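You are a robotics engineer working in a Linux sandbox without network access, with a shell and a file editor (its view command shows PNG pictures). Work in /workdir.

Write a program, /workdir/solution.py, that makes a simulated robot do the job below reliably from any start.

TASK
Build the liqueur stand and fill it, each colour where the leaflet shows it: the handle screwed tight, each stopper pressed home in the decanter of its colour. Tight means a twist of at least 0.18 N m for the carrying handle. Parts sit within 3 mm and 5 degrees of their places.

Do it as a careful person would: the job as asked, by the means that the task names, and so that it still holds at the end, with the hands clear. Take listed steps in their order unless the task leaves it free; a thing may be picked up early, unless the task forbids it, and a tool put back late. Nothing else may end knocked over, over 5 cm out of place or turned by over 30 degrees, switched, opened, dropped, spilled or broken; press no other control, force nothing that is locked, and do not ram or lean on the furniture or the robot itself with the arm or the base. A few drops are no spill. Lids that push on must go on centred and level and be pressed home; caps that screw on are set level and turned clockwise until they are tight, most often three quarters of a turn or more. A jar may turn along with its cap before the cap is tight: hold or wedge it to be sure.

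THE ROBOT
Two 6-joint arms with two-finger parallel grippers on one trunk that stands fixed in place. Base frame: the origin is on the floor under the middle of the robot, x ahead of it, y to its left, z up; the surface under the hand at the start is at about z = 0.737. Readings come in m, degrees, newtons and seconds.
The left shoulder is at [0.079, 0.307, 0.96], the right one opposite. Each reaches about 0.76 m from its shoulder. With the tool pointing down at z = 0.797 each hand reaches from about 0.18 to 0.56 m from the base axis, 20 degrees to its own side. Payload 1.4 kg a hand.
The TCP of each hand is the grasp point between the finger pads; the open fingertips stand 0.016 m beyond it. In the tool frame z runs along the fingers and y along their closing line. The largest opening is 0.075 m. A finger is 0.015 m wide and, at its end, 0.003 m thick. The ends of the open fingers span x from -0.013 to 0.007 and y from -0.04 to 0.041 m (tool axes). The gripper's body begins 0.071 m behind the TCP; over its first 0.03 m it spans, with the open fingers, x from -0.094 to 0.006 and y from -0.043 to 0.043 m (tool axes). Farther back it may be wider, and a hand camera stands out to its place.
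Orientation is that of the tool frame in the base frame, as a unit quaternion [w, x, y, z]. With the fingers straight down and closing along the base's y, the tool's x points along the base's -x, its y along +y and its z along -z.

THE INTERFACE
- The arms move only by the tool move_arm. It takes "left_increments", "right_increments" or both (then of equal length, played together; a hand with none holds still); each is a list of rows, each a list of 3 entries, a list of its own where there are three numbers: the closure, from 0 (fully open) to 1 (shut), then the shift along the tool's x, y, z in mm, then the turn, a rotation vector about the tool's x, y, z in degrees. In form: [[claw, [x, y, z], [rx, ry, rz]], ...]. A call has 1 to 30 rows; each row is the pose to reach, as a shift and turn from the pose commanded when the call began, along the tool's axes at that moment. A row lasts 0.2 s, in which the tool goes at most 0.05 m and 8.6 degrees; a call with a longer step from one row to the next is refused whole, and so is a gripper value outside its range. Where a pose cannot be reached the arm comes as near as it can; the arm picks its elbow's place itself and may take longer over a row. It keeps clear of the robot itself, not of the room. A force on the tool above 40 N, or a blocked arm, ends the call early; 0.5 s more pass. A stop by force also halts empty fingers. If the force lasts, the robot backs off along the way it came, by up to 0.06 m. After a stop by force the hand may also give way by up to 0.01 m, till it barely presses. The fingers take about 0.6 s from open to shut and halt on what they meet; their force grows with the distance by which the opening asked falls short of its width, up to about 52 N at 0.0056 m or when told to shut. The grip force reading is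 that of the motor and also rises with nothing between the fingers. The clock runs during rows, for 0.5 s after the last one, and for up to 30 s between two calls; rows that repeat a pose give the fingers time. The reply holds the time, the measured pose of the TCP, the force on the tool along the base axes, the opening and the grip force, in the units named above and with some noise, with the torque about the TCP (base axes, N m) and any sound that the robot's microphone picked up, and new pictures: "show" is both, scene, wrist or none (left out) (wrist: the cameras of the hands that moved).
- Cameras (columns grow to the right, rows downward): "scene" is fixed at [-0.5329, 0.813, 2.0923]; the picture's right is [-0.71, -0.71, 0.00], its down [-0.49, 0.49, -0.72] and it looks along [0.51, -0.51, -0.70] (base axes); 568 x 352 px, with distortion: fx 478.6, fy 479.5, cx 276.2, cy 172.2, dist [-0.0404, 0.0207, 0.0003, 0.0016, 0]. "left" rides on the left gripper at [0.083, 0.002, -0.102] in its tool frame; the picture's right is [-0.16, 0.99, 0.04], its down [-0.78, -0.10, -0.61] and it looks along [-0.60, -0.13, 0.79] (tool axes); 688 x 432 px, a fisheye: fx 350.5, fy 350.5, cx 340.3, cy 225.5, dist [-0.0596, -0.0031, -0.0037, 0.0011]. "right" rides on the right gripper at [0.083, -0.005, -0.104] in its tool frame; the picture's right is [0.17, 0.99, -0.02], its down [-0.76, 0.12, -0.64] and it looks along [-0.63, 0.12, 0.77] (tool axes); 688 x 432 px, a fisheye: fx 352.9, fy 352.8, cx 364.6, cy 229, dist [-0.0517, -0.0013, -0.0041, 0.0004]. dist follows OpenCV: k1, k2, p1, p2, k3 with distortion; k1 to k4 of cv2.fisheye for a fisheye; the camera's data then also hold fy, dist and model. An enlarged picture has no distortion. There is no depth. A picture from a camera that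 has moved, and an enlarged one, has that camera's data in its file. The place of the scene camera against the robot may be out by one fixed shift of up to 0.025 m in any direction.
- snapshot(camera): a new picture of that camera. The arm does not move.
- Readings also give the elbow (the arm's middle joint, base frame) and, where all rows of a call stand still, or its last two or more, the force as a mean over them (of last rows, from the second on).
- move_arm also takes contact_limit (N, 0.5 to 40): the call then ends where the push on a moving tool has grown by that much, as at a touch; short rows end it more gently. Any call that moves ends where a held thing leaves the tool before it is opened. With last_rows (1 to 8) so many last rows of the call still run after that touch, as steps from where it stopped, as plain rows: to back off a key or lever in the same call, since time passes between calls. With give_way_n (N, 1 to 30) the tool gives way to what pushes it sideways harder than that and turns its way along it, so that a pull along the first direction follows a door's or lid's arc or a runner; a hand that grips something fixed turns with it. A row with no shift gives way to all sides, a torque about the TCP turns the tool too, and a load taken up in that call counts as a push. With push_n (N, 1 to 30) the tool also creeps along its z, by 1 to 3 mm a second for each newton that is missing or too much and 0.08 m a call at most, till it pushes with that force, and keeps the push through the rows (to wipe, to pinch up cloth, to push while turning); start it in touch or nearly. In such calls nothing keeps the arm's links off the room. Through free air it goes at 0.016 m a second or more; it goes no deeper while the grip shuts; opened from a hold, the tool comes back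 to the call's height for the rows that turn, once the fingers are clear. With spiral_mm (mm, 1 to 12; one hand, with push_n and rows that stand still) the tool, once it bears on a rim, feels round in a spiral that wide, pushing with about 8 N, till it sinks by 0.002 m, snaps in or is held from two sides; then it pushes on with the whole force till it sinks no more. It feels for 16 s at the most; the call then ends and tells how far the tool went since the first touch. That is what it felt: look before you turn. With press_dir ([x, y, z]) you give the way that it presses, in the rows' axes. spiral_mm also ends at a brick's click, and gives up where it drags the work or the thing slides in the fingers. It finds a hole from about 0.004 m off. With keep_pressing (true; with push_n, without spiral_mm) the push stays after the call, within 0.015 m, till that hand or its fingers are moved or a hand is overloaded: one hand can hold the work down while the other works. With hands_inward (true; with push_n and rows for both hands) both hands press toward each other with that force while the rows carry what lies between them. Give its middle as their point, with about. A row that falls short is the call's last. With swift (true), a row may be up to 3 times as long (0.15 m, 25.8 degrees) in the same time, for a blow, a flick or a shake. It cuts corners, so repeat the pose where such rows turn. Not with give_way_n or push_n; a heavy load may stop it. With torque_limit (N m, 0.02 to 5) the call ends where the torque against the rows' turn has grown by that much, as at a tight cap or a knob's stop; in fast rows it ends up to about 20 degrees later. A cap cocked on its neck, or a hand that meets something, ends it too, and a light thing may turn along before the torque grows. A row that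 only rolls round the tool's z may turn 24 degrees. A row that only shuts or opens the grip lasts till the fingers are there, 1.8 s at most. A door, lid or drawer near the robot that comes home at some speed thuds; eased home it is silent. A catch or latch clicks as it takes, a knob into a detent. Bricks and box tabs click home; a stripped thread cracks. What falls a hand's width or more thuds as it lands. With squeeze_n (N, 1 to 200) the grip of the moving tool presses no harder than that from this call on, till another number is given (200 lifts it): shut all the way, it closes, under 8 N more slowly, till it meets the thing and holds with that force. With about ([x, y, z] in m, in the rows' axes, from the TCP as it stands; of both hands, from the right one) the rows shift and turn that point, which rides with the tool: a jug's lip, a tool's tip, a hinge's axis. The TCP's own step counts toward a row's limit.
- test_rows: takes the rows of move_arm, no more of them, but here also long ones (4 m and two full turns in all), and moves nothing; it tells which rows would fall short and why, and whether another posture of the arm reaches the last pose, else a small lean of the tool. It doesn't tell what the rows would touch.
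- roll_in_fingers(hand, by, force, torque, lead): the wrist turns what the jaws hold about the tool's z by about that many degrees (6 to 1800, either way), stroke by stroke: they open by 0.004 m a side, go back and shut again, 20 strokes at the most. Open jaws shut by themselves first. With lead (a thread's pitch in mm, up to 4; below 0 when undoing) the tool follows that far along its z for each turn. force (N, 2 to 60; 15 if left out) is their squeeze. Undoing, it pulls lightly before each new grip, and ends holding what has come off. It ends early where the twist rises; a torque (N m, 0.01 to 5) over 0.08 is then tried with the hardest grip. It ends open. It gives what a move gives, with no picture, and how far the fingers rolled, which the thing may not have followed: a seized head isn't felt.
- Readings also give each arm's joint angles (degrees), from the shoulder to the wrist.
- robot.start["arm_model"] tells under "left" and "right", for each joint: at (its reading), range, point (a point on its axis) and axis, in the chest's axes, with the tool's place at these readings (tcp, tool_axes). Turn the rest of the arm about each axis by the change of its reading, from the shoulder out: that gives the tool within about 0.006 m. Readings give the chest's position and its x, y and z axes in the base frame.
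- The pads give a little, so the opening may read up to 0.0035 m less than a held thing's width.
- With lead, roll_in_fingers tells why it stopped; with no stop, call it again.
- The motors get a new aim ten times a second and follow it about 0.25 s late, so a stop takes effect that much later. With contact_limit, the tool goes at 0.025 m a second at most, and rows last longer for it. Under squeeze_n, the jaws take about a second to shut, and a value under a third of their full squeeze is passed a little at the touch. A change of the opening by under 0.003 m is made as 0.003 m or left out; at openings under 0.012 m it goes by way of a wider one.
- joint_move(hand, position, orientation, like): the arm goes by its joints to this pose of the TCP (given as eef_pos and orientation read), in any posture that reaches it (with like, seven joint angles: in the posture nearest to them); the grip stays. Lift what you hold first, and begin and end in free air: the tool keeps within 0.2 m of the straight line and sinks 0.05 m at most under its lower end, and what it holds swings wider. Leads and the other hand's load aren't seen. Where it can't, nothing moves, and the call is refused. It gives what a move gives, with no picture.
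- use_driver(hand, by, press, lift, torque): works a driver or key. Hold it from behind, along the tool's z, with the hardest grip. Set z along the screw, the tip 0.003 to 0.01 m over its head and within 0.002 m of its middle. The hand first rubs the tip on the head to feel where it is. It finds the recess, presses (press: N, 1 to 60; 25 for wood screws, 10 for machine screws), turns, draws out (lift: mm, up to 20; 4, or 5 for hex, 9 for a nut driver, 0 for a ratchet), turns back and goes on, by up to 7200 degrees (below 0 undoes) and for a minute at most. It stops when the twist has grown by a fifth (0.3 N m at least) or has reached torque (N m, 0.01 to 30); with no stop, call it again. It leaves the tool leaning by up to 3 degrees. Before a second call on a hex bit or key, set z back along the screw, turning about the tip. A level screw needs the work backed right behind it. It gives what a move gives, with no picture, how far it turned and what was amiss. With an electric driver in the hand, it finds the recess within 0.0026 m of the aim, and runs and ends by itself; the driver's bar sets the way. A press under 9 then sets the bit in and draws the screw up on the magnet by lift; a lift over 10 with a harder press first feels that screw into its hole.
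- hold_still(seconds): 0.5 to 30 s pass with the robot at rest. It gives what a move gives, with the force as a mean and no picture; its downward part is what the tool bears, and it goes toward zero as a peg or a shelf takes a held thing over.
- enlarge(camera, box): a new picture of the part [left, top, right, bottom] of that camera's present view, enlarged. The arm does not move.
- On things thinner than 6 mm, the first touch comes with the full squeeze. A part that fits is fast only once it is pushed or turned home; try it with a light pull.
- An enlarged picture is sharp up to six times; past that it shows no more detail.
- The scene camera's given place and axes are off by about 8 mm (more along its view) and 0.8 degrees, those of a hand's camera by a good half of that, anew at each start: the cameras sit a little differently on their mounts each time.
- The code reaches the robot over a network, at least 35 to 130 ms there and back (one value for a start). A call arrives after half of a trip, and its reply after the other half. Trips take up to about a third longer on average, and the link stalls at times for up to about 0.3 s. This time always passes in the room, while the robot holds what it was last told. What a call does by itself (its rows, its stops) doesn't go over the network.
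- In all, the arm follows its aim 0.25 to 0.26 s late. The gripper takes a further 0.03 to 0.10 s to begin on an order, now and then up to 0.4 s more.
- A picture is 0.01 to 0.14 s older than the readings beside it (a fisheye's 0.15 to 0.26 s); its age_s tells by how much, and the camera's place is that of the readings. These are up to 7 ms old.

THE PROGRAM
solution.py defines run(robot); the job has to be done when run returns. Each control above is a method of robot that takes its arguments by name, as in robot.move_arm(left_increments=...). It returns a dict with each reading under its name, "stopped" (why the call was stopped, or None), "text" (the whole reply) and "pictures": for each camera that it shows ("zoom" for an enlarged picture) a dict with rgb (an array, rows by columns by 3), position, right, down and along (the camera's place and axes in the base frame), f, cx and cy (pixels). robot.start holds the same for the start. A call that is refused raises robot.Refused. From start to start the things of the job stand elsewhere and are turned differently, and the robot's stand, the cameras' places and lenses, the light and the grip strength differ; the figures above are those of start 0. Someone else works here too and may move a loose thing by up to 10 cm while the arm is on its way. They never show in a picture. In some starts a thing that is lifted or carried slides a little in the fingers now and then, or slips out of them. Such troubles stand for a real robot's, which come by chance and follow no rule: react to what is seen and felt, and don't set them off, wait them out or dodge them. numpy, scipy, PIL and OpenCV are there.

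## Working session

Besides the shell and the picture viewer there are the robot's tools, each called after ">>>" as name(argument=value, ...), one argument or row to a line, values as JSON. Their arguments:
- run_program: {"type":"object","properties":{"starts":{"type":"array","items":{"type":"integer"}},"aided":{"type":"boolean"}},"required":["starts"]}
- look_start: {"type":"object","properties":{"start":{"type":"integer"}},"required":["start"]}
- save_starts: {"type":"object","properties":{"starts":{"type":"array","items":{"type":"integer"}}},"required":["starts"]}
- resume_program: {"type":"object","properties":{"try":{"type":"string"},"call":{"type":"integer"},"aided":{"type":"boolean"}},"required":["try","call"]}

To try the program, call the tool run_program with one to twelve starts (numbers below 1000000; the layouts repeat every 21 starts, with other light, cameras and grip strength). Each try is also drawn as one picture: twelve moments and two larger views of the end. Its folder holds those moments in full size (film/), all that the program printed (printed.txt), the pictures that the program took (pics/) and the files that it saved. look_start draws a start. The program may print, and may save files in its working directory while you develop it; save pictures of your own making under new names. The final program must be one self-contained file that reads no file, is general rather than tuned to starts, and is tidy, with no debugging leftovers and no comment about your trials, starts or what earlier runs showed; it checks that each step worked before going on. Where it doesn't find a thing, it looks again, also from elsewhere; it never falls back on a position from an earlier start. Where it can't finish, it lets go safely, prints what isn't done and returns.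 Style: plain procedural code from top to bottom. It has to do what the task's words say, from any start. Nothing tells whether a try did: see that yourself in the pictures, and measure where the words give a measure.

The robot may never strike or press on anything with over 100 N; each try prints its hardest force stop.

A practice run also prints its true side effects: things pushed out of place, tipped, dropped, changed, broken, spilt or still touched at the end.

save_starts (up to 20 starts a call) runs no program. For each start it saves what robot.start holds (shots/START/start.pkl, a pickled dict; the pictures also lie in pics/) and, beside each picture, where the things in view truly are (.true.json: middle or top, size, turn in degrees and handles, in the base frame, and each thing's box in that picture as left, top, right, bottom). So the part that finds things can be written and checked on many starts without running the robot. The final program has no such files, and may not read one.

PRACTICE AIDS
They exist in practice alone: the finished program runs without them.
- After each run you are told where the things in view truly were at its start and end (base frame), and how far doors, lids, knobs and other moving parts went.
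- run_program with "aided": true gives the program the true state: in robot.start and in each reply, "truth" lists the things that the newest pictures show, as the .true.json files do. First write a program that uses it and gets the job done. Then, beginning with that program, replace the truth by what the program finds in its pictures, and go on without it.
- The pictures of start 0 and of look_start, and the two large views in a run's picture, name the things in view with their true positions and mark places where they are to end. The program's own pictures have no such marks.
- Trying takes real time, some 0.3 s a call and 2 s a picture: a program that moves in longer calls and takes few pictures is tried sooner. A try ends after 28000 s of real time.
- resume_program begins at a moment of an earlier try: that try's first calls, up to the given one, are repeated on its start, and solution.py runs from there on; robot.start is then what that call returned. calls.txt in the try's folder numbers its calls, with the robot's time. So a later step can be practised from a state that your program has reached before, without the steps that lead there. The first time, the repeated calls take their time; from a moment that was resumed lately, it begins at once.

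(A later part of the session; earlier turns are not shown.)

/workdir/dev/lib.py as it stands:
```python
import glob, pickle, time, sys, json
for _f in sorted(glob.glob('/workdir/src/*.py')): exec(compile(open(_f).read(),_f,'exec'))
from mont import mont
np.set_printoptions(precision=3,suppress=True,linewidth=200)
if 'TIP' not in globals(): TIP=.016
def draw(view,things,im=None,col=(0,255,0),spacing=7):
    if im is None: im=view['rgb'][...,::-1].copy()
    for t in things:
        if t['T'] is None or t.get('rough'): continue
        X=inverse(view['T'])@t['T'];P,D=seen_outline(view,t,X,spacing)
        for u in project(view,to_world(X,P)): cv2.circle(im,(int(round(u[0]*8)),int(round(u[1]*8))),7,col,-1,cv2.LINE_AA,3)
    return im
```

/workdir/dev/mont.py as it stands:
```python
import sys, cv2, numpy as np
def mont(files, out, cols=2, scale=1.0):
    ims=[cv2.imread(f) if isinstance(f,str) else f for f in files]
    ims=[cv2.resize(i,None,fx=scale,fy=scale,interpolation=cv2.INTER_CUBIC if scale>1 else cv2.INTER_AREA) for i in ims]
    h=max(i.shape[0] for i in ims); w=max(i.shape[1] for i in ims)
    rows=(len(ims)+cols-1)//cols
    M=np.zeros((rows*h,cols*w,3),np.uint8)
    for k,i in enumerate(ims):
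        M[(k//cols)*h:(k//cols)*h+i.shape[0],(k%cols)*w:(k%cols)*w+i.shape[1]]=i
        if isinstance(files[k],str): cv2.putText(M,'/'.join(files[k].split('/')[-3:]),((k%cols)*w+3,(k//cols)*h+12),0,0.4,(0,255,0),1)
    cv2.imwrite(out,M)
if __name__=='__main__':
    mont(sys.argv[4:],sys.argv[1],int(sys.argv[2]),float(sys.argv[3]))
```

>>> run_program(
  starts=[205,183,187,172,185,170,178,182],
)

```text
start 205: the program ran to its end; ended at 880 s after 497 calls; force stops 0; side effects: none; picture: runs/030_start205/film.png
truly, at the start (base frame, m): liqueur stand base middle [0.546, -0.074, 0.773], turned 92.0 degrees; brass pillar middle [0.455, 0.251, 0.763], turned 171.0 degrees; brass pillar middle [0.41, 0.011, 0.763], turned 158.0 degrees; brass pillar middle [0.452, 0.196, 0.763], turned 125.0 degrees; brass pillar middle [0.367, 0.045, 0.763], turned 150.0 degrees; gallery plate middle [0.588, 0.249, 0.761], turned -92.0 degrees; opaline glass middle [0.743, -0.29, 0.767], turned 106.0 degrees; opaline glass middle [0.706, -0.128, 0.767], turned -74.0 degrees; opaline glass middle [0.483, -0.517, 0.767], turned -73.0 degrees; opaline glass middle [0.417, -0.273, 0.767], turned -77.0 degrees; opaline glass middle [0.65, -0.253, 0.767], turned 77.0 degrees; opaline glass middle [0.479, -0.257, 0.767], turned -51.0 degrees; opaline decanter middle [0.505, -0.407, 0.799], turned -53.0 degrees; opaline decanter middle [0.402, -0.083, 0.799], turned 176.0 degrees; carrying handle middle [0.652, -0.426, 0.755], turned -128.0 degrees; stopper middle [0.419, -0.217, 0.751], turned -87.0 degrees
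truly, at the end (base frame, m): liqueur stand base middle [0.516, -0.05, 0.773], turned 71.0 degrees; brass pillar middle [0.617, 0.026, 0.774], turned 115.0 degrees; brass pillar middle [0.416, -0.126, 0.774], turned -64.0 degrees; brass pillar middle [0.486, 0.073, 0.774], turned 145.0 degrees; brass pillar middle [0.547, -0.173, 0.774], turned 85.0 degrees; gallery plate middle [0.517, -0.05, 0.792], turned -109.0 degrees; opaline glass middle [0.743, -0.29, 0.767], turned 106.0 degrees; opaline glass middle [0.706, -0.128, 0.767], turned -74.0 degrees; opaline glass middle [0.483, -0.517, 0.767], turned -73.0 degrees; opaline glass middle [0.417, -0.273, 0.767], turned -77.0 degrees; opaline glass middle [0.65, -0.253, 0.767], turned 77.0 degrees; opaline glass middle [0.479, -0.257, 0.767], turned -51.0 degrees; opaline decanter middle [0.505, -0.407, 0.799], turned -53.0 degrees; opaline decanter middle [0.43, -0.339, 0.799], turned 130.0 degrees; carrying handle middle [0.516, -0.05, 0.856], turned 105.0 degrees; stopper middle [0.419, -0.217, 0.751], turned -87.0 degrees
Not done: screwing the handle tight, and all that follows it.

start 183: the program ran to its end; ended at 1200 s after 783 calls; force stops 0; side effects: none; picture: runs/030_start183/film.png
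truly, at the start (base frame, m): liqueur stand base middle [0.546, -0.078, 0.773], turned -87.0 degrees; brass pillar middle [0.48, 0.22, 0.763], turned -88.0 degrees; brass pillar middle [0.357, 0.294, 0.763], turned 100.0 degrees; brass pillar middle [0.359, 0.361, 0.763], turned -43.0 degrees; brass pillar middle [0.553, 0.088, 0.763], turned -85.0 degrees; gallery plate middle [0.625, 0.257, 0.764], turned -84.0 degrees; opaline glass middle [0.41, 0.025, 0.767], turned -15.0 degrees; opaline glass middle [0.653, -0.262, 0.767], turned -24.0 degrees; opaline glass middle [0.6, -0.34, 0.767], turned 180.0 degrees; opaline glass middle [0.41, -0.143, 0.767], turned 101.0 degrees; opaline glass middle [0.756, -0.359, 0.767], turned 64.0 degrees; opaline glass middle [0.526, -0.408, 0.767], turned 7.0 degrees; opaline decanter middle [0.732, -0.132, 0.797], turned 23.0 degrees; opaline decanter middle [0.516, -0.255, 0.797], turned -88.0 degrees; carrying handle middle [0.403, -0.378, 0.756], turned -92.0 degrees; stopper middle [0.466, 0.324, 0.752], turned -64.0 degrees
truly, at the end (base frame, m): liqueur stand base middle [0.518, -0.056, 0.773], turned -108.0 degrees; brass pillar middle [0.612, 0.018, 0.774], turned 177.0 degrees; brass pillar middle [0.424, -0.13, 0.774], turned -34.0 degrees; brass pillar middle [0.487, 0.06, 0.774], turned -65.0 degrees; brass pillar middle [0.549, -0.172, 0.774], turned -124.0 degrees; gallery plate middle [0.519, -0.057, 0.791], turned -108.0 degrees; opaline glass middle [0.485, 0.014, 0.79], turned 6.0 degrees; opaline glass middle [0.449, -0.093, 0.79], turned -70.0 degrees; opaline glass middle [0.467, -0.04, 0.79], turned 134.0 degrees; opaline glass middle [0.572, -0.073, 0.79], turned 74.0 degrees; opaline glass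 middle [0.554, -0.127, 0.79], turned 112.0 degrees; opaline glass middle [0.587, -0.021, 0.79], turned 120.0 degrees; opaline decanter middle [0.502, -0.107, 0.82], turned 50.0 degrees; opaline decanter middle [0.536, -0.007, 0.82], turned 8.0 degrees; carrying handle middle [0.518, -0.056, 0.851], turned -28.0 degrees; stopper middle [0.502, -0.107, 0.881], turned 156.0 degrees
The stand is built and filled.

start 187: the program ran to its end; ended at 1218 s after 778 calls; force stops 0; side effects: none; picture: runs/030_start187/film.png
truly, at the start (base frame, m): liqueur stand base middle [0.553, -0.093, 0.778], turned -8.0 degrees; brass pillar middle [0.351, -0.016, 0.768], turned -63.0 degrees; brass pillar middle [0.411, 0.056, 0.752], turned -95.0 degrees; brass pillar middle [0.403, 0.336, 0.768], turned 172.0 degrees; brass pillar middle [0.405, 0.201, 0.768], turned 0.0 degrees; gallery plate middle [0.558, 0.16, 0.768], turned -66.0 degrees; opaline glass middle [0.728, -0.414, 0.773], turned 80.0 degrees; opaline glass middle [0.643, -0.432, 0.773], turned -72.0 degrees; opaline glass middle [0.538, -0.254, 0.773], turned -57.0 degrees; opaline glass middle [0.499, -0.408, 0.773], turned 21.0 degrees; opaline glass middle [0.389, -0.186, 0.773], turned -160.0 degrees; opaline glass middle [0.542, -0.517, 0.773], turned -88.0 degrees; opaline decanter middle [0.681, -0.282, 0.805], turned -100.0 degrees; opaline decanter middle [0.409, -0.315, 0.805], turned -34.0 degrees; carrying handle middle [0.566, -0.321, 0.76], turned 30.0 degrees; stopper middle [0.294, 0.19, 0.757], turned 12.0 degrees
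truly, at the end (base frame, m): liqueur stand base middle [0.552, -0.093, 0.778], turned -8.0 degrees; brass pillar middle [0.649, -0.177, 0.78], turned -34.0 degrees; brass pillar middle [0.437, -0.149, 0.78], turned 26.0 degrees; brass pillar middle [0.456, -0.009, 0.78], turned 81.0 degrees; brass pillar middle [0.667, -0.037, 0.78], turned -7.0 degrees; gallery plate middle [0.552, -0.092, 0.798], turned -8.0 degrees; opaline glass middle [0.486, -0.141, 0.796], turned 81.0 degrees; opaline glass middle [0.545, -0.151, 0.796], turned 6.0 degrees; opaline glass middle [0.603, -0.157, 0.796], turned -83.0 degrees; opaline glass middle [0.561, -0.035, 0.796], turned -78.0 degrees; opaline glass middle [0.62, -0.044, 0.796], turned -125.0 degrees; opaline glass middle [0.501, -0.027, 0.796], turned -32.0 degrees; opaline decanter middle [0.608, -0.101, 0.829], turned -28.0 degrees; opaline decanter middle [0.495, -0.086, 0.829], turned -97.0 degrees; carrying handle middle [0.552, -0.093, 0.862], turned -137.0 degrees; stopper middle [0.608, -0.101, 0.894], turned 80.0 degrees
The stand is built and filled.

start 172: the program ran to its end; ended at 1122 s after 734 calls; force stops 0; side effects: none; picture: runs/030_start172/film.png
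truly, at the start (base frame, m): liqueur stand base middle [0.586, -0.057, 0.778], turned -93.0 degrees; brass pillar middle [0.422, 0.436, 0.768], turned 173.0 degrees; brass pillar middle [0.484, 0.103, 0.768], turned -158.0 degrees; brass pillar middle [0.547, 0.374, 0.768], turned -168.0 degrees; brass pillar middle [0.381, 0.166, 0.768], turned 18.0 degrees; gallery plate middle [0.711, 0.291, 0.771], turned 95.0 degrees; opaline glass middle [0.433, -0.193, 0.772], turned -20.0 degrees; opaline glass middle [0.727, 0.018, 0.772], turned 70.0 degrees; opaline glass middle [0.485, -0.383, 0.772], turned 128.0 degrees; opaline glass middle [0.495, -0.229, 0.772], turned -36.0 degrees; opaline glass middle [0.427, 0.022, 0.772], turned 129.0 degrees; opaline glass middle [0.703, -0.501, 0.772], turned -6.0 degrees; opaline decanter middle [0.602, -0.357, 0.802], turned -75.0 degrees; opaline decanter middle [0.524, -0.29, 0.802], turned -99.0 degrees; carrying handle middle [0.752, -0.266, 0.76], turned 90.0 degrees; stopper middle [0.431, 0.069, 0.757], turned -63.0 degrees
truly, at the end (base frame, m): liqueur stand base middle [0.559, -0.032, 0.778], turned -112.0 degrees; brass pillar middle [0.535, 0.086, 0.779], turned 113.0 degrees; brass pillar middle [0.46, -0.101, 0.779], turned -157.0 degrees; brass pillar middle [0.658, 0.036, 0.779], turned 173.0 degrees; brass pillar middle [0.583, -0.151, 0.779], turned -6.0 degrees; gallery plate middle [0.559, -0.032, 0.796], turned 68.0 degrees; opaline glass middle [0.632, -0.001, 0.795], turned -9.0 degrees; opaline glass middle [0.589, -0.106, 0.795], turned 99.0 degrees; opaline glass middle [0.609, -0.053, 0.795], turned -108.0 degrees; opaline glass middle [0.53, 0.041, 0.795], turned -15.0 degrees; opaline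 glass middle [0.508, -0.013, 0.795], turned 149.0 degrees; opaline glass middle [0.489, -0.065, 0.795], turned 19.0 degrees; opaline decanter middle [0.579, 0.018, 0.825], turned -98.0 degrees; opaline decanter middle [0.538, -0.083, 0.825], turned -82.0 degrees; carrying handle middle [0.559, -0.032, 0.856], turned 88.0 degrees; stopper middle [0.579, 0.018, 0.886], turned 170.0 degrees
The stand is built and filled.

start 185: the program ran to its end; ended at 911 s after 563 calls; force stops 0; side effects: none; picture: runs/030_start185/film.png
truly, at the start (base frame, m): liqueur stand base middle [0.639, 0.03, 0.764], turned -97.0 degrees; brass pillar middle [0.453, 0.327, 0.756], turned 146.0 degrees; brass pillar middle [0.462, 0.134, 0.756], turned 107.0 degrees; brass pillar middle [0.531, 0.141, 0.756], turned -17.0 degrees; brass pillar middle [0.485, 0.01, 0.756], turned 177.0 degrees; gallery plate middle [0.693, 0.285, 0.756], turned -107.0 degrees; opaline glass middle [0.447, 0.087, 0.759], turned 73.0 degrees; opaline glass middle [0.458, -0.088, 0.759], turned -107.0 degrees; opaline glass middle [0.403, -0.183, 0.759], turned -59.0 degrees; opaline glass middle [0.481, -0.037, 0.759], turned -77.0 degrees; opaline glass middle [0.666, -0.247, 0.759], turned 53.0 degrees; opaline glass middle [0.565, -0.156, 0.759], turned 82.0 degrees; opaline decanter middle [0.747, -0.408, 0.788], turned -9.0 degrees; opaline decanter middle [0.672, -0.16, 0.788], turned 133.0 degrees; carrying handle middle [0.535, -0.365, 0.748], turned -35.0 degrees; stopper middle [0.469, 0.39, 0.744], turned -119.0 degrees
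truly, at the end (base frame, m): liqueur stand base middle [0.599, 0.032, 0.764], turned -80.0 degrees; brass pillar middle [0.519, 0.116, 0.766], turned 85.0 degrees; brass pillar middle [0.645, 0.138, 0.766], turned 175.0 degrees; brass pillar middle [0.678, -0.052, 0.766], turned -46.0 degrees; brass pillar middle [0.552, -0.074, 0.766], turned 145.0 degrees; gallery plate middle [0.599, 0.032, 0.782], turned -80.0 degrees; opaline glass middle [0.547, 0.024, 0.781], turned 22.0 degrees; opaline glass middle [0.556, -0.03, 0.781], turned -156.0 degrees; opaline glass middle [0.538, 0.076, 0.781], turned -64.0 degrees; opaline glass middle [0.481, -0.037, 0.759], turned -77.0 degrees; opaline glass middle [0.666, -0.247, 0.759], turned 53.0 degrees; opaline glass middle [0.565, -0.156, 0.759], turned 82.0 degrees; opaline decanter middle [0.747, -0.408, 0.788], turned -9.0 degrees; opaline decanter middle [0.672, -0.16, 0.788], turned 133.0 degrees; carrying handle middle [0.599, 0.032, 0.84], turned -39.0 degrees; stopper middle [0.469, 0.39, 0.744], turned -119.0 degrees
Not done: putting each glass in its place, and all that follows it.

start 170: the program ran to its end; ended at 1122 s after 738 calls; force stops 0; side effects: none; picture: runs/030_start170/film.png
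truly, at the start (base frame, m): liqueur stand base middle [0.532, -0.204, 0.778], turned -93.0 degrees; brass pillar middle [0.335, -0.034, 0.768], turned -93.0 degrees; brass pillar middle [0.465, 0.188, 0.768], turned -163.0 degrees; brass pillar middle [0.337, 0.029, 0.768], turned -113.0 degrees; brass pillar middle [0.396, 0.23, 0.768], turned -55.0 degrees; gallery plate middle [0.58, 0.101, 0.767], turned -105.0 degrees; opaline glass middle [0.661, -0.248, 0.772], turned -156.0 degrees; opaline glass middle [0.336, -0.661, 0.772], turned -153.0 degrees; opaline glass middle [0.524, -0.498, 0.772], turned 78.0 degrees; opaline glass middle [0.606, -0.455, 0.772], turned 132.0 degrees; opaline glass middle [0.518, -0.429, 0.772], turned 174.0 degrees; opaline glass middle [0.37, -0.291, 0.772], turned 52.0 degrees; opaline decanter middle [0.328, -0.202, 0.804], turned 110.0 degrees; opaline decanter middle [0.605, -0.589, 0.804], turned -80.0 degrees; carrying handle middle [0.477, -0.671, 0.759], turned -148.0 degrees; stopper middle [0.44, -0.025, 0.755], turned -60.0 degrees
truly, at the end (base frame, m): liqueur stand base middle [0.532, -0.201, 0.778], turned -110.0 degrees; brass pillar middle [0.561, -0.327, 0.779], turned -125.0 degrees; brass pillar middle [0.428, -0.278, 0.779], turned 165.0 degrees; brass pillar middle [0.502, -0.074, 0.779], turned 175.0 degrees; gallery plate middle [0.532, -0.201, 0.798], turned -110.0 degrees; opaline glass middle [0.565, -0.277, 0.796], turned -129.0 degrees; opaline glass middle [0.587, -0.221, 0.796], turned -108.0 degrees; opaline glass middle [0.608, -0.165, 0.796], turned 67.0 degrees; opaline glass middle [0.455, -0.238, 0.796], turned 99.0 degrees; opaline glass middle [0.477, -0.181, 0.796], turned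 -155.0 degrees; opaline glass middle [0.498, -0.123, 0.796], turned -39.0 degrees; opaline decanter middle [0.552, -0.147, 0.829], turned 66.0 degrees; opaline decanter middle [0.513, -0.256, 0.829], turned -20.0 degrees; carrying handle middle [0.532, -0.201, 0.863], turned 175.0 degrees; stopper middle [0.552, -0.147, 0.895], turned 64.0 degrees; stopper middle [0.513, -0.256, 0.895], turned -141.0 degrees
The stand is built and filled.

start 178: the program ran to its end; ended at 500 s after 332 calls; force stops 0; side effects: none; picture: runs/030_start178/film.png
truly, at the start (base frame, m): liqueur stand base middle [0.546, -0.149, 0.77], turned -91.0 degrees; brass pillar middle [0.542, 0.047, 0.76], turned -106.0 degrees; brass pillar middle [0.395, 0.107, 0.76], turned -19.0 degrees; brass pillar middle [0.579, 0.325, 0.76], turned -52.0 degrees; brass pillar middle [0.536, 0.231, 0.76], turned -74.0 degrees; gallery plate middle [0.678, 0.12, 0.76], turned 69.0 degrees; opaline glass middle [0.569, -0.345, 0.764], turned -174.0 degrees; opaline glass middle [0.587, -0.407, 0.764], turned 145.0 degrees; opaline glass middle [0.396, -0.328, 0.764], turned 72.0 degrees; opaline glass middle [0.696, -0.225, 0.764], turned -62.0 degrees; opaline glass middle [0.375, -0.46, 0.764], turned -120.0 degrees; opaline glass middle [0.66, -0.594, 0.764], turned -151.0 degrees; opaline decanter middle [0.396, -0.193, 0.796], turned -10.0 degrees; opaline decanter middle [0.642, -0.465, 0.796], turned -20.0 degrees; carrying handle middle [0.557, -0.497, 0.752], turned -111.0 degrees; stopper middle [0.523, 0.146, 0.748], turned 91.0 degrees
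truly, at the end (base frame, m): liqueur stand base middle [0.546, -0.149, 0.77], turned -91.0 degrees; brass pillar middle [0.616, -0.256, 0.771], turned -76.0 degrees; brass pillar middle [0.474, -0.255, 0.771], turned -50.0 degrees; brass pillar middle [0.618, -0.043, 0.771], turned -62.0 degrees; brass pillar middle [0.477, -0.042, 0.771], turned -127.0 degrees; gallery plate middle [0.661, 0.11, 0.76], turned 92.0 degrees; opaline glass middle [0.569, -0.345, 0.764], turned -174.0 degrees; opaline glass middle [0.587, -0.407, 0.764], turned 145.0 degrees; opaline glass middle [0.396, -0.328, 0.764], turned 72.0 degrees; opaline glass middle [0.696, -0.225, 0.764], turned -62.0 degrees; opaline glass middle [0.375, -0.46, 0.764], turned -120.0 degrees; opaline glass middle [0.66, -0.594, 0.764], turned -151.0 degrees; opaline decanter middle [0.396, -0.193, 0.796], turned -10.0 degrees; opaline decanter middle [0.642, -0.465, 0.796], turned -20.0 degrees; carrying handle middle [0.557, -0.497, 0.752], turned -111.0 degrees; stopper middle [0.523, 0.146, 0.748], turned 91.0 degrees
Not done: laying the plate on the pillars, and all that follows it.

start 182: the program ran to its end; ended at 1175 s after 713 calls; force stops 0; side effects: none; picture: runs/030_start182/film.png
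truly, at the start (base frame, m): liqueur stand base middle [0.552, -0.147, 0.784], turned -2.0 degrees; brass pillar middle [0.502, 0.04, 0.774], turned -11.0 degrees; brass pillar middle [0.389, 0.052, 0.774], turned 20.0 degrees; brass pillar middle [0.384, 0.004, 0.774], turned -144.0 degrees; brass pillar middle [0.527, 0.177, 0.757], turned 85.0 degrees; gallery plate middle [0.644, 0.116, 0.775], turned -99.0 degrees; opaline glass middle [0.432, -0.275, 0.778], turned -11.0 degrees; opaline glass middle [0.632, -0.47, 0.778], turned -132.0 degrees; opaline glass middle [0.482, -0.362, 0.778], turned 2.0 degrees; opaline glass middle [0.471, -0.415, 0.778], turned -58.0 degrees; opaline glass middle [0.56, -0.379, 0.778], turned -67.0 degrees; opaline glass middle [0.418, -0.383, 0.778], turned 1.0 degrees; opaline decanter middle [0.406, -0.498, 0.811], turned 119.0 degrees; opaline decanter middle [0.49, -0.617, 0.811], turned -103.0 degrees; carrying handle middle [0.642, -0.566, 0.766], turned -12.0 degrees; stopper middle [0.407, 0.199, 0.762], turned -42.0 degrees
truly, at the end (base frame, m): liqueur stand base middle [0.552, -0.148, 0.784], turned -3.0 degrees; brass pillar middle [0.665, -0.081, 0.786], turned 14.0 degrees; brass pillar middle [0.657, -0.225, 0.786], turned -70.0 degrees; brass pillar middle [0.448, -0.07, 0.786], turned 24.0 degrees; brass pillar middle [0.44, -0.213, 0.786], turned 73.0 degrees; gallery plate middle [0.553, -0.148, 0.804], turned 177.0 degrees; opaline glass middle [0.55, -0.208, 0.803], turned -15.0 degrees; opaline glass middle [0.488, -0.203, 0.803], turned -155.0 degrees; opaline glass middle [0.611, -0.209, 0.803], turned 78.0 degrees; opaline glass middle [0.495, -0.086, 0.803], turned -10.0 degrees; opaline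 glass middle [0.618, -0.091, 0.803], turned -72.0 degrees; opaline glass middle [0.556, -0.089, 0.803], turned 60.0 degrees; opaline decanter middle [0.609, -0.15, 0.835], turned -148.0 degrees; opaline decanter middle [0.493, -0.145, 0.835], turned -69.0 degrees; carrying handle middle [0.552, -0.148, 0.87], turned 148.0 degrees; stopper middle [0.609, -0.15, 0.903], turned 129.0 degrees
The stand is built and filled.
```

```bash
cd /workdir/dev; cat sum.sh; cat seg.sh; ./sum.sh 030_205 | cut -c1-220 | tail -30; tail -40 ../runs/030_start205/printed.txt | cut -c1-220
```

```text
#!/bin/sh
# sum.sh run_start [from-pattern]
awk "/${2:-CHECKPOINT bearings}/{f=1} f" /workdir/runs/$(echo $1 | sed s/_/_start/)/log.txt | grep -E "PLAN|SHOVE|REPLY.*(force on|thud|left the|block)|TRAVEL|< [a-rt-z].*False|< sits_in False|Error|> forget|< make_room|> find_stand|< bring None" | sed -E 's/^\[ *([0-9]+) [^]]*\] */\1 /; s/ cpu.*//; s/  +/ /g; s/([0-9])\.[0-9]+/\1/3g' | cut -c1-130 | uniq
#!/bin/sh
# seg.sh run_start from to
awk -v a=$2 -v b=$3 '{s=$0; sub(/^\[ */,"",s); n=s+0; if(n>=a&&n<=b) print}' /workdir/runs/$(echo $1 | sed s/_/_start/)/log.txt | sed -E 's/^\[ *([0-9]+) [^]]*\] */\1 /; s/ cpu.*//; s/([0-9]\.[0-9])[0-9]+( |\])/\1\2/g; s/  +/ /g; s/\[ /[/g; s/ \]/]/g; s/fit //; s/measure_//; s/ axis//' | cut -c1-150
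117 < make_room dict
156 > forget stopperblue
156 < sits_in False
159 PLAN pillar 1.27 left direct [460.13 251 772] [ 0 0 -0] to [619 33 749]
188 PLAN pillar 1.15 right direct [375.47 41 773] [ 0 0 -0] to [ 629 -177 749]
222 PLAN pillar 0.88 left direct [461.8 196 774] [-0. -0. -1.] to [483 28 748]
249 PLAN pillar 0.82 right direct [419.92 10 774] [-0. -0. -1.] to [ 490 -186 753]
277 PLAN plate 1.44 left direct [594.19 249 764] [ 0 -0 -0] to [554 -72 792]
330 > find_stand_again right
360 > find_stand_again right
363 PLAN handle 1.42 right direct [ 630.67 -466 761] [ 0 0 -0] to [526 -52 798]
Not done: screwing the handle tight, and all that follows it.
```

```bash
cd /workdir/dev; ./seg.sh 030_205 396 500 | cut -c1-140 | grep -v "^[0-9]* [<>]" | head -120
```

```text
396 glide r [-0.8 0.2 -1.5] miss [0.6 -0.2 0.8] [-0.1 0.1 0.0] F [-5.5 -1.6 -0.7] [-0.0 0.0 0.] w 45.4 
398 REPLY {'torque_limit': 0.22} right joints allow a turn about the tool's z of: [70.0, -170.0]
398 swing 120 [-5.6 -4.9 2.4] [0.0 -0.0 0.1] 0.03
400 swing 0 [-8.7 -0.7 -0.8] [-0.0 0.0 -0.0] 0.0461
402 gap 5.3 [524.7 -54.0 788.6] -107.7
403 glide r [-1.5 -1.5 -1.0] miss [0.5 0.4 -1.8] [-0.4 0.6 -0.2] F [6.7 0. -0.3] [-0.0 0.0 -0.0] w 46.1 
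404 glide r [-0.5 -0.4 1.8] miss [-0.6 -0.0 -0.5] [-0.2 0.2 -0.2] F [5.7 0.4 -0.1] [-0.0 0.0 -0.0] w 46.1 
406 REPLY {'torque_limit': 0.22} right joints allow a turn about the tool's z of: [70.0, -170.0]
406 swing 120 [-2.2 -4.4 -0.6] [-0.3 0.0 0.0] 0.0317
408 swing 0 [-10.2 1.1 -0.6] [-0.0 0. -0.0] 0.0456
410 gap 4.7 [526.0 -53.6 788.9] -107.9
411 glide r [2.9 -0.6 -0.9] miss [0.2 0.0 0.9] [-0.2 -0.3 -0.1] F [-5.5 -0.3 -0.2] [-0.0 0. -0.0] w 45.6 
413 REPLY {'torque_limit': 0.22} right joints allow a turn about the tool's z of: [70.0, -170.0]
413 swing 120 [-6.5 -5.8 1.2] [0.1 0.0 0.1] 0.0312
415 swing 0 [-8.2 -0.7 -1.6] [-0.0 -0.0 -0.0] 0.0463
417 gap 4.3 [526.6 -53.4 788.9] -107.9
418 glide r [0.9 0.4 -0.6] miss [-0.2 -0.5 0.8] [0.0 -0.3 0.0] F [-5.6 1.1 -0.3] [-0.0 -0.0 0.0] w 46.3 
420 REPLY {'torque_limit': 0.22} right joints allow a turn about the tool's z of: [70.0, -170.0]
420 swing 120 [-6.7 -5.8 2.1] [0.0 0.0 0.1] 0.03
422 swing 0 [-10.9 0. -0.6] [-0.0 -0.0 -0.0] 0.0466
424 gap 3.8 [525.6 -53.4 789.0] -107.2
425 glide r [-0.0 -0.2 -1.3] miss [0.5 -0.1 -1.0] [-0.1 0.0 0.2] F [-10.2 1.3 -0.4] [-0.0 -0.0 -0.0] w 46.6 
427 REPLY {'torque_limit': 0.22} right joints allow a turn about the tool's z of: [70.0, -170.0]
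427 swing 120 [-2.9 -3.2 -0.2] [-0.2 -0.0 0.0] 0.0314
429 swing 0 [1.7 1.8 -0.8] [-0.0 -0.0 0.0] 0.0456
431 gap 3.0 [525.5 -53.6 789.5] -108.1
432 glide r [0.8 -0.4 -0.4] miss [-0.0 0.4 0.4] [-0.0 -0.1 -0.2] F [-4.7 0. 1.] [-0.0 0.0 0.] w 45.6 
434 REPLY {'torque_limit': 0.22} right joints allow a turn about the tool's z of: [70.0, -170.0]
434 swing 120 [-3.9 -5.1 1.] [-0.1 0.1 0.0] 0.0314
436 swing 0 [-6.7 0.7 -0.7] [-0.0 0.0 -0.0] 0.0456
438 gap 2.6 [525.4 -53.5 789.2] -108.1
439 glide r [0.6 -0.8 -1.1] miss [-0. -0.3 0.5] [-0.0 0.2 -0.1] F [-4.2 0.1 -0.2] [-0.0 0.0 0.] w 45.6 
441 REPLY {'torque_limit': 0.22} right joints allow a turn about the tool's z of: [70.0, -170.0]
441 swing 120 [-4.8 -4.7 -0.3] [-0.3 -0.1 0.1] 0.0298
443 swing 0 [-10.1 -0.2 -0.9] [0.0 0.0 0.0] 0.0458
445 gap 3.2 [527.5 -53.8 788.2] -108.1
446 glide r [1.6 -0.4 -0.4] miss [0.6 0.1 0.3] [-0.1 -0.2 0.3] F [-5.4 0.6 -0.2] [-0.0 -0.0 0.0] w 45.8 
448 REPLY {'torque_limit': 0.22} right joints allow a turn about the tool's z of: [70.0, -170.0]
448 swing 120 [-7.5 -3.4 3.2] [0.0 -0.0 0.0] 0.0314
450 swing 0 [-9.1 1.3 0.3] [-0.0 -0.0 -0.0] 0.0456
452 gap 2.1 [525.3 -53.2 789.0] -107.5
453 glide r [-1.9 0.2 -0.2] miss [0.4 -0.6 -2.0] [-0.0 0.2 0.1] F [5. 0. -0.4] [-0.0 0. 0.] w 45.6 
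454 glide r [-0.4 0.6 2.0] miss [0.2 -0.3 -1.3] [0.0 0.1 0.1] F [5.7 0. -0.3] [-0.0 0. 0.] w 45.6 
456 REPLY {'torque_limit': 0.22} right joints allow a turn about the tool's z of: [70.0, -170.0]
456 swing 120 [-2.5 -4.5 1.] [-0.2 -0.0 0.] 0.0314
458 swing 0 [-11.8 -0.4 -0.4] [-0.0 -0.0 -0.0] 0.0456
460 gap 2.0 [526.4 -53.4 788.6] -107.6
461 glide r [2.2 -0.6 -0.9] miss [0.7 -0.5 1.5] [-0.0 -0.2 -0.2] F [-5.9 0.4 -0.4] [-0.0 -0.0 -0.0] w 45.6 
462 glide r [-0.7 0.5 -1.5] miss [0.7 -0.5 1.5] [-0.0 -0.2 -0.2] F [-5. 0.3 -0.2] [-0.0 0.0 -0.0] w 45.6 
463 glide r [-0.7 0.5 -1.5] miss [0.2 -0.3 0.5] [0.0 -0.1 -0.2] F [1.2 -0.6 0.5] [-0.0 0.0 -0.0] w 45.6 
465 REPLY {'torque_limit': 0.22} right joints allow a turn about the tool's z of: [70.0, -170.0]
465 swing 120 [-2. -3.1 1.1] [-0.2 0.0 0.0] 0.0298
467 swing 0 [-5.8 0.4 -0.5] [-0.0 -0.0 -0.0] 0.0458
469 gap 1.3 [525.7 -54.0 789.1] -107.9
470 glide r [0.4 -1.2 -0.7] miss [0.6 0.4 0.4] [-0.1 -0.2 -0.1] F [0.7 2.2 0.4] [-0.0 0. -0.0] w 45.8 
472 REPLY {'torque_limit': 0.22} right joints allow a turn about the tool's z of: [70.0, -170.0]
472 swing 120 [-4. -3.2 1.2] [-0.2 0.0 0.0] 0.0314
474 swing 0 [-9.7 -0.2 -1.3] [-0.0 0.0 -0.0] 0.0463
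476 gap 0.5 [526.4 -53.6 789.3] -107.8
477 glide r [1.5 -0.1 -0.1] miss [0.1 -0. -0.7] [-0.0 -0.3 0.2] F [-4.6 0.1 -0.6] [-0.0 -0.0 -0.0] w 46.3 
479 REPLY {'torque_limit': 0.22} right joints allow a turn about the tool's z of: [70.0, -170.0]
479 swing 120 [-4.4 -3.7 0.5] [-0.0 0.0 0.0] 0.0314
481 swing 0 [-12.6 -0.2 -0.7] [0.1 -0.0 -0.0] 0.0458
483 gap 0.4 [528.1 -53.1 788.9] -108.1
484 glide r [2.1 -0.6 -0.3] miss [0.4 0.5 1.] [0.0 -0.0 0.2] F [-4.9 -0.4 -0.1] [-0.0 0. -0.0] w 45.8 
486 REPLY {'torque_limit': 0.22} right joints allow a turn about the tool's z of: [130.0, -110.0] / stopped in row 15 (right hand): the torq
486 swing 120 [-3.9 -1.4 1.5] [0.1 -0.0 -0.0] 0.03
487 swing 2 [1.7 -1.4 1.5] [0.0 -0.0 0.2] 0.03
488 swing 5 [2.1 -2.2 3.6] [0.1 0.0 0.2] 0.03
489 swing 7 [-2.3 -5. 3.8] [0.1 -0.1 0.3] 0.03
490 swing 10 [0.1 -3.3 3.9] [0.2 0.0 0.4] 0.03
492 swing 0 [-4.3 0.3 0.3] [-0.0 0. -0.0] 0.0458
494 gap None [524.1 -52.0 789.3] -108.5
495 glide r [0.0 0.0 40.] miss [0.5 0.0 -1.6] [-0.1 0.0 -0.0] F [8.4 0.1 2.] [0.0 0.0 0.0] w 45.8 
496 CHECKPOINT end 496
497 END
```

```bash
cd /workdir/dev; cat show.py; cat gv.py; ./seg.sh 030_205 492 495; python3 show.py a 4 0.5 '030_205:n in (482,483,493,494)'
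```

```text
# usage: show.py out cols scale run:filter ... ; filter = python expr over n,kind,by,match
import sys,pickle,cv2,glob,numpy as np
from mont import mont
def rundir(r): return '/workdir/runs/'+r.replace('_','_start') if 'start' not in r else r
def load(r):
    run=rundir(r);views,fits=pickle.load(open(run+'/fits.pkl','rb'))
    files=sorted(glob.glob(run+'/pics/*_zoom.png'),key=lambda f:int(f.split('/')[-1].split('_')[0]))
    if len(files)!=len(views): print('count differs',len(files),len(views))
    for v,f in zip(views[::-1],files[::-1]): v['file']=f
    return views,fits
if __name__=='__main__':
  ims=[]
  for a in sys.argv[4:]:
    r,ex=a.split(':',1);views,fits=load(r)
    for v in views:
        F=[f for f in fits if f['n']==v['n']];f=max(F,key=lambda f:f['match']) if F else dict(n=v['n'],kind='',by=v['by'],match=0,pix=[])
        if eval(ex,{},f):
            im=cv2.imread(v.get('file',''))
            if im is None: continue
            for u in f['pix']: cv2.circle(im,(int(round(u[0]*8)),int(round(u[1]*8))),6,(0,255,0),-1,cv2.LINE_AA,3)
            cv2.putText(im,f"{r} {v['n']} {f['by']} {f['kind']} {f['match']:.2f}",(5,24),0,.8,(0,0,255),2);ims.append(im)
  print(len(ims));mont(ims[:40],'/workdir/v/'+sys.argv[1]+'.png',int(sys.argv[2]),float(sys.argv[3]))
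from lib import *
import lib,show
_c={}
def getview(r,n):
    if r not in _c: _c[r]=show.load(r)
    views,fits=_c[r]
    v=dict([v for v in views if v['n']==n][0]);v['rgb']=cv2.imread(v['file'])[...,::-1].copy();v['cache']={}
    world.update(scale=v['scale'],table=v['table'],things=[dict(t) for t in v['things']])
    F=[f for f in fits if f['n']==n]
    return v,F
def thing_for(f):
    c=[t for t in world['things'] if t['kind']==f['kind']]
    t=min(c,key=lambda t:length(middle_of(t)-middle_of(dict(t,T=f['T0'])))) if c else None
    if t is None or length(middle_of(t)-middle_of(dict(t,T=f['T0'])))>.02: t={'kind':f['kind']}
    t['T']=f['T0'];return t
492 swing 0 [-4.3 0.3 0.3] [-0.0 0. -0.0] 0.0458
494 gap None [524.1 -52.0 789.3] -108.5
495 glide r [0.0 0.0 40.] miss [0.5 0.0 -1.6] [-0.1 0.0 -0.0] F [8.4 0.1 2.] [0.0 0.0 0.0] w 45.8 
495 < screw_in False
495 > set_aside left
495 < set_aside None
495 > set_aside right
495 < set_aside None
4
```

View /workdir/v/a.png

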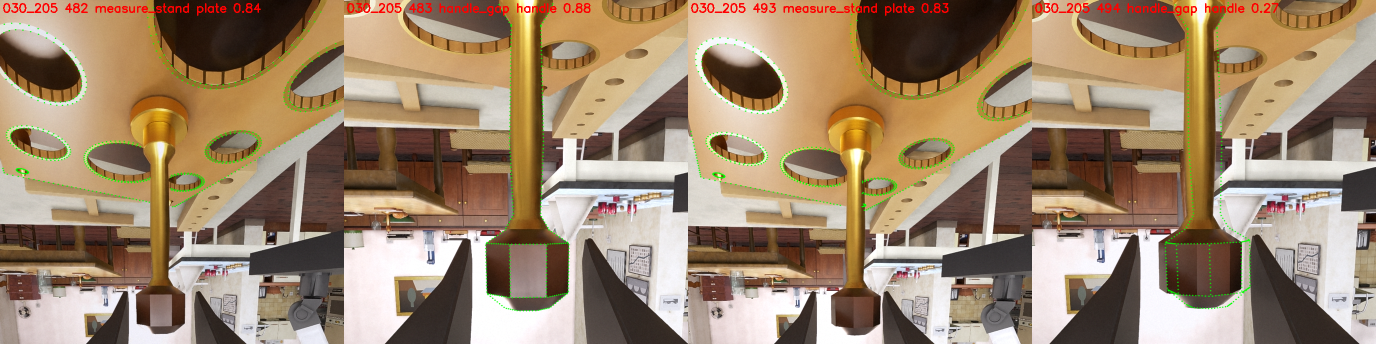

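```bash
cd /workdir/src; cat 30_fit.py; sed -n '/^def measure(/,/^def /p' 5*.py
```

```text
# ---------------------------------------------------------------- fitting shapes to pictures

def project(view, points):
    """Pixels of points given in the camera's frame."""
    return view["f"] * points[..., :2] / np.maximum(points[..., 2:], 1e-3) + view["centre"]


def in_picture(view, pixels, border=3):
    return ((pixels > border) & (pixels < np.array(view["rgb"].shape[1::-1]) - 1 - border)).all(-1)


def sample(image, pixels):
    pixels = np.asarray(pixels, np.float32)
    flat = pixels.reshape(-1, pixels.shape[-2], 2)
    values = cv2.remap(image, flat, None, cv2.INTER_LINEAR, borderMode=cv2.BORDER_REPLICATE)
    return values.reshape(pixels.shape[:-1] + image.shape[2:])


def contrast(view, blur):
    """Brightness and two colour differences, weighted so that a change of colour counts most."""
    if blur not in view["cache"]:
        mix = np.array([[0.2, 0.2, 0.2], [1.0, -1.0, 0.0], [0.5, 0.5, -1.0]], np.float32)
        view["cache"][blur] = cv2.GaussianBlur(cv2.transform(view["rgb"].astype(np.float32), mix), (0, 0), blur)
    return view["cache"][blur]


def unhidden(view, points, skip=None):
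    """Which points (camera frame) are hidden neither by the fingers nor by another known thing."""
    free = np.ones(len(points), bool)
    for thing in view["fingers"] + world["things"]:
        if thing is not skip and thing["T"] is not None and not thing.get("rough"):
            local = inverse(thing["T"]) @ view["T"]
            margin = 0.8 * MM if thing["kind"] == "fingers" or thing["kind"] in PROFILE else -MM
            free[free] = ~hides(thing, local[:3, 3], to_world(local, points[free]), margin)
    return free


def seen_outline(view, thing, X, spacing):
    """The edge points of a thing at pose X in the camera's frame that this picture can show."""
    eye = inverse(X)[:3, 3]
    pixel = max(to_world(X, np.mean(bounds(thing), axis=0))[2], 0.08) / view["f"]
    points, along = outline(thing["kind"], eye, min(spacing * pixel, 5 * MM), pixel)
    placed = to_world(X, points)
    keep = in_picture(view, project(view, placed), 5) & (placed[:, 2] > 0.02)
    keep[keep] = unhidden(view, placed[keep], thing)
    return points[keep], along[keep]


def pixels_and_normals(view, X, points, along):
    pixels = project(view, to_world(X, points))
    tangent = unit(project(view, to_world(X, points + 1e-4 * along)) - pixels)
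    return pixels, tangent[:, ::-1] * [1, -1]


def edge_profiles(view, pixels, normals, reach):
    """Edge strength across each outline point; edges that run another way count less."""
    blur = 0.8 if reach < 5 else 1.4 if reach < 14 else 2.5
    image = contrast(view, blur)
    offsets = np.linspace(-1.2, 1.2, 25) * reach
    tangent = normals[:, None, ::-1] * [1, -1] * blur
    across = normals[:, None] * blur * 0.7
    middle = pixels[:, None] + normals[:, None] * offsets[:, None]
    a, b, c, d = (sample(image, middle + i * across + j * tangent) for i in (1, -1) for j in (1, -1))
    return offsets, np.maximum(length(a + b - c - d) - 0.7 * length(a - b + c - d), 0)


def nearest_edges(view, pixels, normals, reach):
    """For each outline point: how far off its edge lies, and how clear that edge is (0 to 1)."""
    offsets, strength = edge_profiles(view, pixels, normals, reach)
    before, here, after = strength[:, :-2], strength[:, 1:-1], strength[:, 2:]
    merit = np.sqrt(here) * (here >= before) * (here > after) * np.exp(-0.5 * (offsets[1:-1] / reach / 0.8) ** 2)
    best = np.arange(len(pixels)), merit.argmax(1)
    a, b, c = before[best], here[best], after[best]
    fine = np.clip(0.5 * (a - c) / np.minimum(a - 2 * b + c, -1e-6), -0.5, 0.5)
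    return offsets[1:-1][best[1]] + fine * (offsets[1] - offsets[0]), (merit[best] > 0) * b ** 2 / (b ** 2 + 50)


def edge_map(view, shrink):
    """How clearly an edge of each of eight directions passes each pixel of the shrunk picture."""
    key = ("edges", shrink)
    if key not in view["cache"]:
        image = cv2.resize(contrast(view, 0.8), None, fx=1 / shrink, fy=1 / shrink, interpolation=cv2.INTER_AREA)
        gx, gy = cv2.Sobel(image, -1, 1, 0, scale=0.25), cv2.Sobel(image, -1, 0, 1, scale=0.25)
        total = np.ones((1, 3), np.float32)
        xx, xy, yy = (cv2.transform(g, total) for g in (gx * gx, gx * gy, gy * gy))
        layers = []
        for angle in np.arange(8) * np.pi / 4:
            match = np.maximum(((xx - yy) * float(np.cos(angle)) + xy * float(2 * np.sin(angle))) / (xx + yy + 60), 0)
            layers.append((255 * cv2.GaussianBlur(match * match, (0, 0), 0.7)).astype(np.uint8))
        view["cache"][key] = np.array(layers)
    return view["cache"][key]


def edge_support(view, pixels, normals, shrink):
    layers = edge_map(view, shrink)
    layer = np.rint(np.arctan2(normals[..., 1], normals[..., 0]) * 8 / np.pi).astype(int) % 8
    cell = np.clip(((pixels + 0.5) / shrink).astype(np.int32), 0, np.array(layers.shape[:0:-1]) - 1)
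    return layers[layer, cell[..., 1], cell[..., 0]] / np.float32(255)


def slide_outline(view, thing, X, doubt, ways):
    """Shift the thing along two ways (camera frame), within doubt, to where its outline fits best."""
    points, along = seen_outline(view, thing, X, 9)
    if len(points) < 12:
        return X
    normals = pixels_and_normals(view, X, points, along)[1]
    points = to_world(X, points)
    pixel = points[:, 2].mean() / view["f"]
    shrink = 1 if doubt < 10 * pixel else 2 if doubt < 30 * pixel else 4
    steps = np.linspace(-doubt, doubt, 2 * int(doubt / pixel / shrink) + 3)
    shifts = np.array(list(itertools.product(steps, steps))) @ ways.T
    score = edge_support(view, project(view, points + shifts[:, None]), normals, shrink).mean(1)
    return shifted(X, shifts[np.argmax(score * (1 - 0.12 * (length(shifts) / doubt) ** 2))])


def fit(view, thing, spread, doubt=0.0, reaches=(9, 5, 3, 2, 2), axes=np.eye(3), guess=None):
    """Fit a thing's outline to one picture, starting from a guessed pose or else from where it is thought to be.

    spread is how far its turn (degrees) and place (mm) may be out, along the axes and about its
    middle. Returns its pose in the camera's frame, the share of its outline that was matched,
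    and the information that the picture holds on that pose; None where too little of it shows.
    """
    centre, guess = pose(np.mean(bounds(thing), axis=0)), thing["T"] if guess is None else guess
    start = inverse(view["T"]) @ guess
    stiffness = np.kron(np.eye(2), guess[:3, :3].T @ axes) / (np.asarray(spread) * np.repeat([DEG, MM], 3))
    stiffness = stiffness @ stiffness.T
    shifts = view["T"][:3, :3].T @ axes * spread[3:] / max(spread[3:])
    most_visible = np.linalg.svd(np.cross(unit((start @ centre)[:3, 3]), shifts.T))[0][:, :2]
    X = slide_outline(view, thing, start, doubt, shifts @ most_visible) if doubt else start
    for reach in reaches:
        points, along = seen_outline(view, thing, X, 7)
        if len(points) < 12:
            return None
        pixels, normals = pixels_and_normals(view, X, points, along)
        offset, clear = nearest_edges(view, pixels, normals, reach)
        found = pixels + normals * offset[:, None]
        # Neighbouring edge points err together, so many of them count as few.
        worth = min(1.0, 40 / len(points)) / 0.4 ** 2
        for _ in range(3):
            placed = to_world(X, points)
            miss = ((found - project(view, placed)) * normals).sum(1)
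            slope = np.column_stack([normals, -(normals * placed[:, :2]).sum(1) / placed[:, 2]])
            slope = (slope * view["f"] / placed[:, 2:]) @ X[:3, :3]
            J = np.hstack([np.cross(points - centre[:3, 3], slope), slope])
            weight = worth * clear / (1 + (miss / (0.15 + 0.3 * reach)) ** 2) ** 1.5
            info = J.T @ (J * weight[:, None])
            pull = as_nudge(inverse(X @ centre) @ start @ centre)
            step = np.linalg.solve(info + stiffness, J.T @ (weight * miss) + stiffness @ pull)
            X = X @ centre @ nudge(step) @ inverse(centre)
    tolerance = max(1.0, 0.15 * MM * view["f"] / placed[:, 2].mean())
    return {"X": X, "T": view["T"] @ X, "match": float(np.mean(clear * (np.abs(miss) < tolerance))),
            "info": info, "centre": centre, "count": len(points)}


def best_of(fits):
    return max(filter(None, fits), key=lambda found: found["match"], default=None)


def measure(hand, thing, doubt, view=None, flip=False):
    """Look closely at a resting thing and correct its pose. Tells whether it was there."""
    found = resting_fit(view or look_at(hand, thing, doubt), thing, doubt, flip)
    if matches(found):
        thing["T"] = found["T"]
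    return matches(found)


def is_over_table(thing):
```

```bash
cd /workdir/src; sed -n '/^def best_fit(/,/^def measure(/p' 50_find.py; cd ../dev; ./sum.sh 030_185 | tail -8; ./sum.sh 030_178 | tail -12
```

```text
def best_fit(view, thing, spread, doubt, axes=np.eye(3), flip=False):
    """Fit a thing from several first guesses: turned if eight-sided, end for end, or the stand nearer and farther."""
    if not view:
        return None
    before, fits = thing["T"], []
    starts = before @ pose(axes=about(2, DEG * np.array([0, 15, 30] if thing["kind"] in EIGHT_SIDED else [0])))
    if flip:
        starts = np.vstack([starts, starts @ pose(UP * height_of(thing["kind"]), about(0, np.pi))])
    if thing["kind"] in SLAB and thing.get("mounted"):
        starts = shifted(before, np.outer([0, -doubt, doubt], unit((view["fingers"][0]["T"] - view["T"])[:3, 3])))
    sharp = view["f"] / length(view["T"][:3, 3] - middle_of(thing)) > 2500
    for reaches in SHARP_REACHES if sharp else SHARP_REACHES[-1:]:
        for T in starts:
            found = fit(view, thing, spread, doubt, reaches, axes, T)
            fits.append(found and dict(found, match=found["match"] - 0.03 * (T[:3, 2] @ before[:3, 2] < 0)))
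        if matches(best_of(fits), 0.62):
            break
    return best_of(fits)


def resting_fit(view, thing, doubt, flip=False):
    """Fit a thing that stands or lies; the more level the view, the more it may tell of the height."""
    twist = (0.3, 0.3, 15) if upright(thing) else (15, 0.4, 10)
    level = 1 - abs(unit(view["T"][:3, 3] - middle_of(thing))[2]) if view else 0
    spread = twist + (doubt / MM, doubt / MM, 1 + 0.6 * doubt / MM * level ** 2)
    return best_fit(view, thing, spread, doubt, level_axes(thing), flip and not upright(thing))


def guesses(view, sort, middle, radius):
    """Things of one sort that a picture seems to show besides the known ones, the likeliest first."""
    mask = unexplained(view, STOCK[sort][1])
    ways = [(sort, False)] + [(sort, True)] * (sort in PROFILE) + [("tipped rack", False)] * (sort == "rack")
    found = [entry for kind, lying in ways for entry in likely_poses(view, kind, lying, mask, middle, radius)]
    return sorted(found, key=lambda entry: -entry[0])


339 > forget handlebrass
342 PLAN handle 2.39 right direct [ 543.52 -374 756] [ 0 0 -1. ] to [601 29 788]
487 PLAN glass 1.33 right direct [445.18 80 784] [ 0 0 -0] to [545 20 754]
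513 PLAN glass 1.22 right direct [456.14 -94 785] [ 0 0 -0] to [555 -32 754]
537 PLAN glass 1.26 left direct [ 401.03 -182 785] [ 0 -0 -0] to [536 75 755]
561 PLAN glass inf None direct None to [648.7 37.1 755]
561 < make_room dict
561 < bring None
253 > find_stand_again left
262 > find_stand_again left
271 > find_stand_again left
274 < lead_in False
282 < lead_in False
289 < lead_in False
296 < lead_in False
303 < lead_in False
303 < bring None
310 < lead_in False
317 < lead_in False
324 < lead_in False
```

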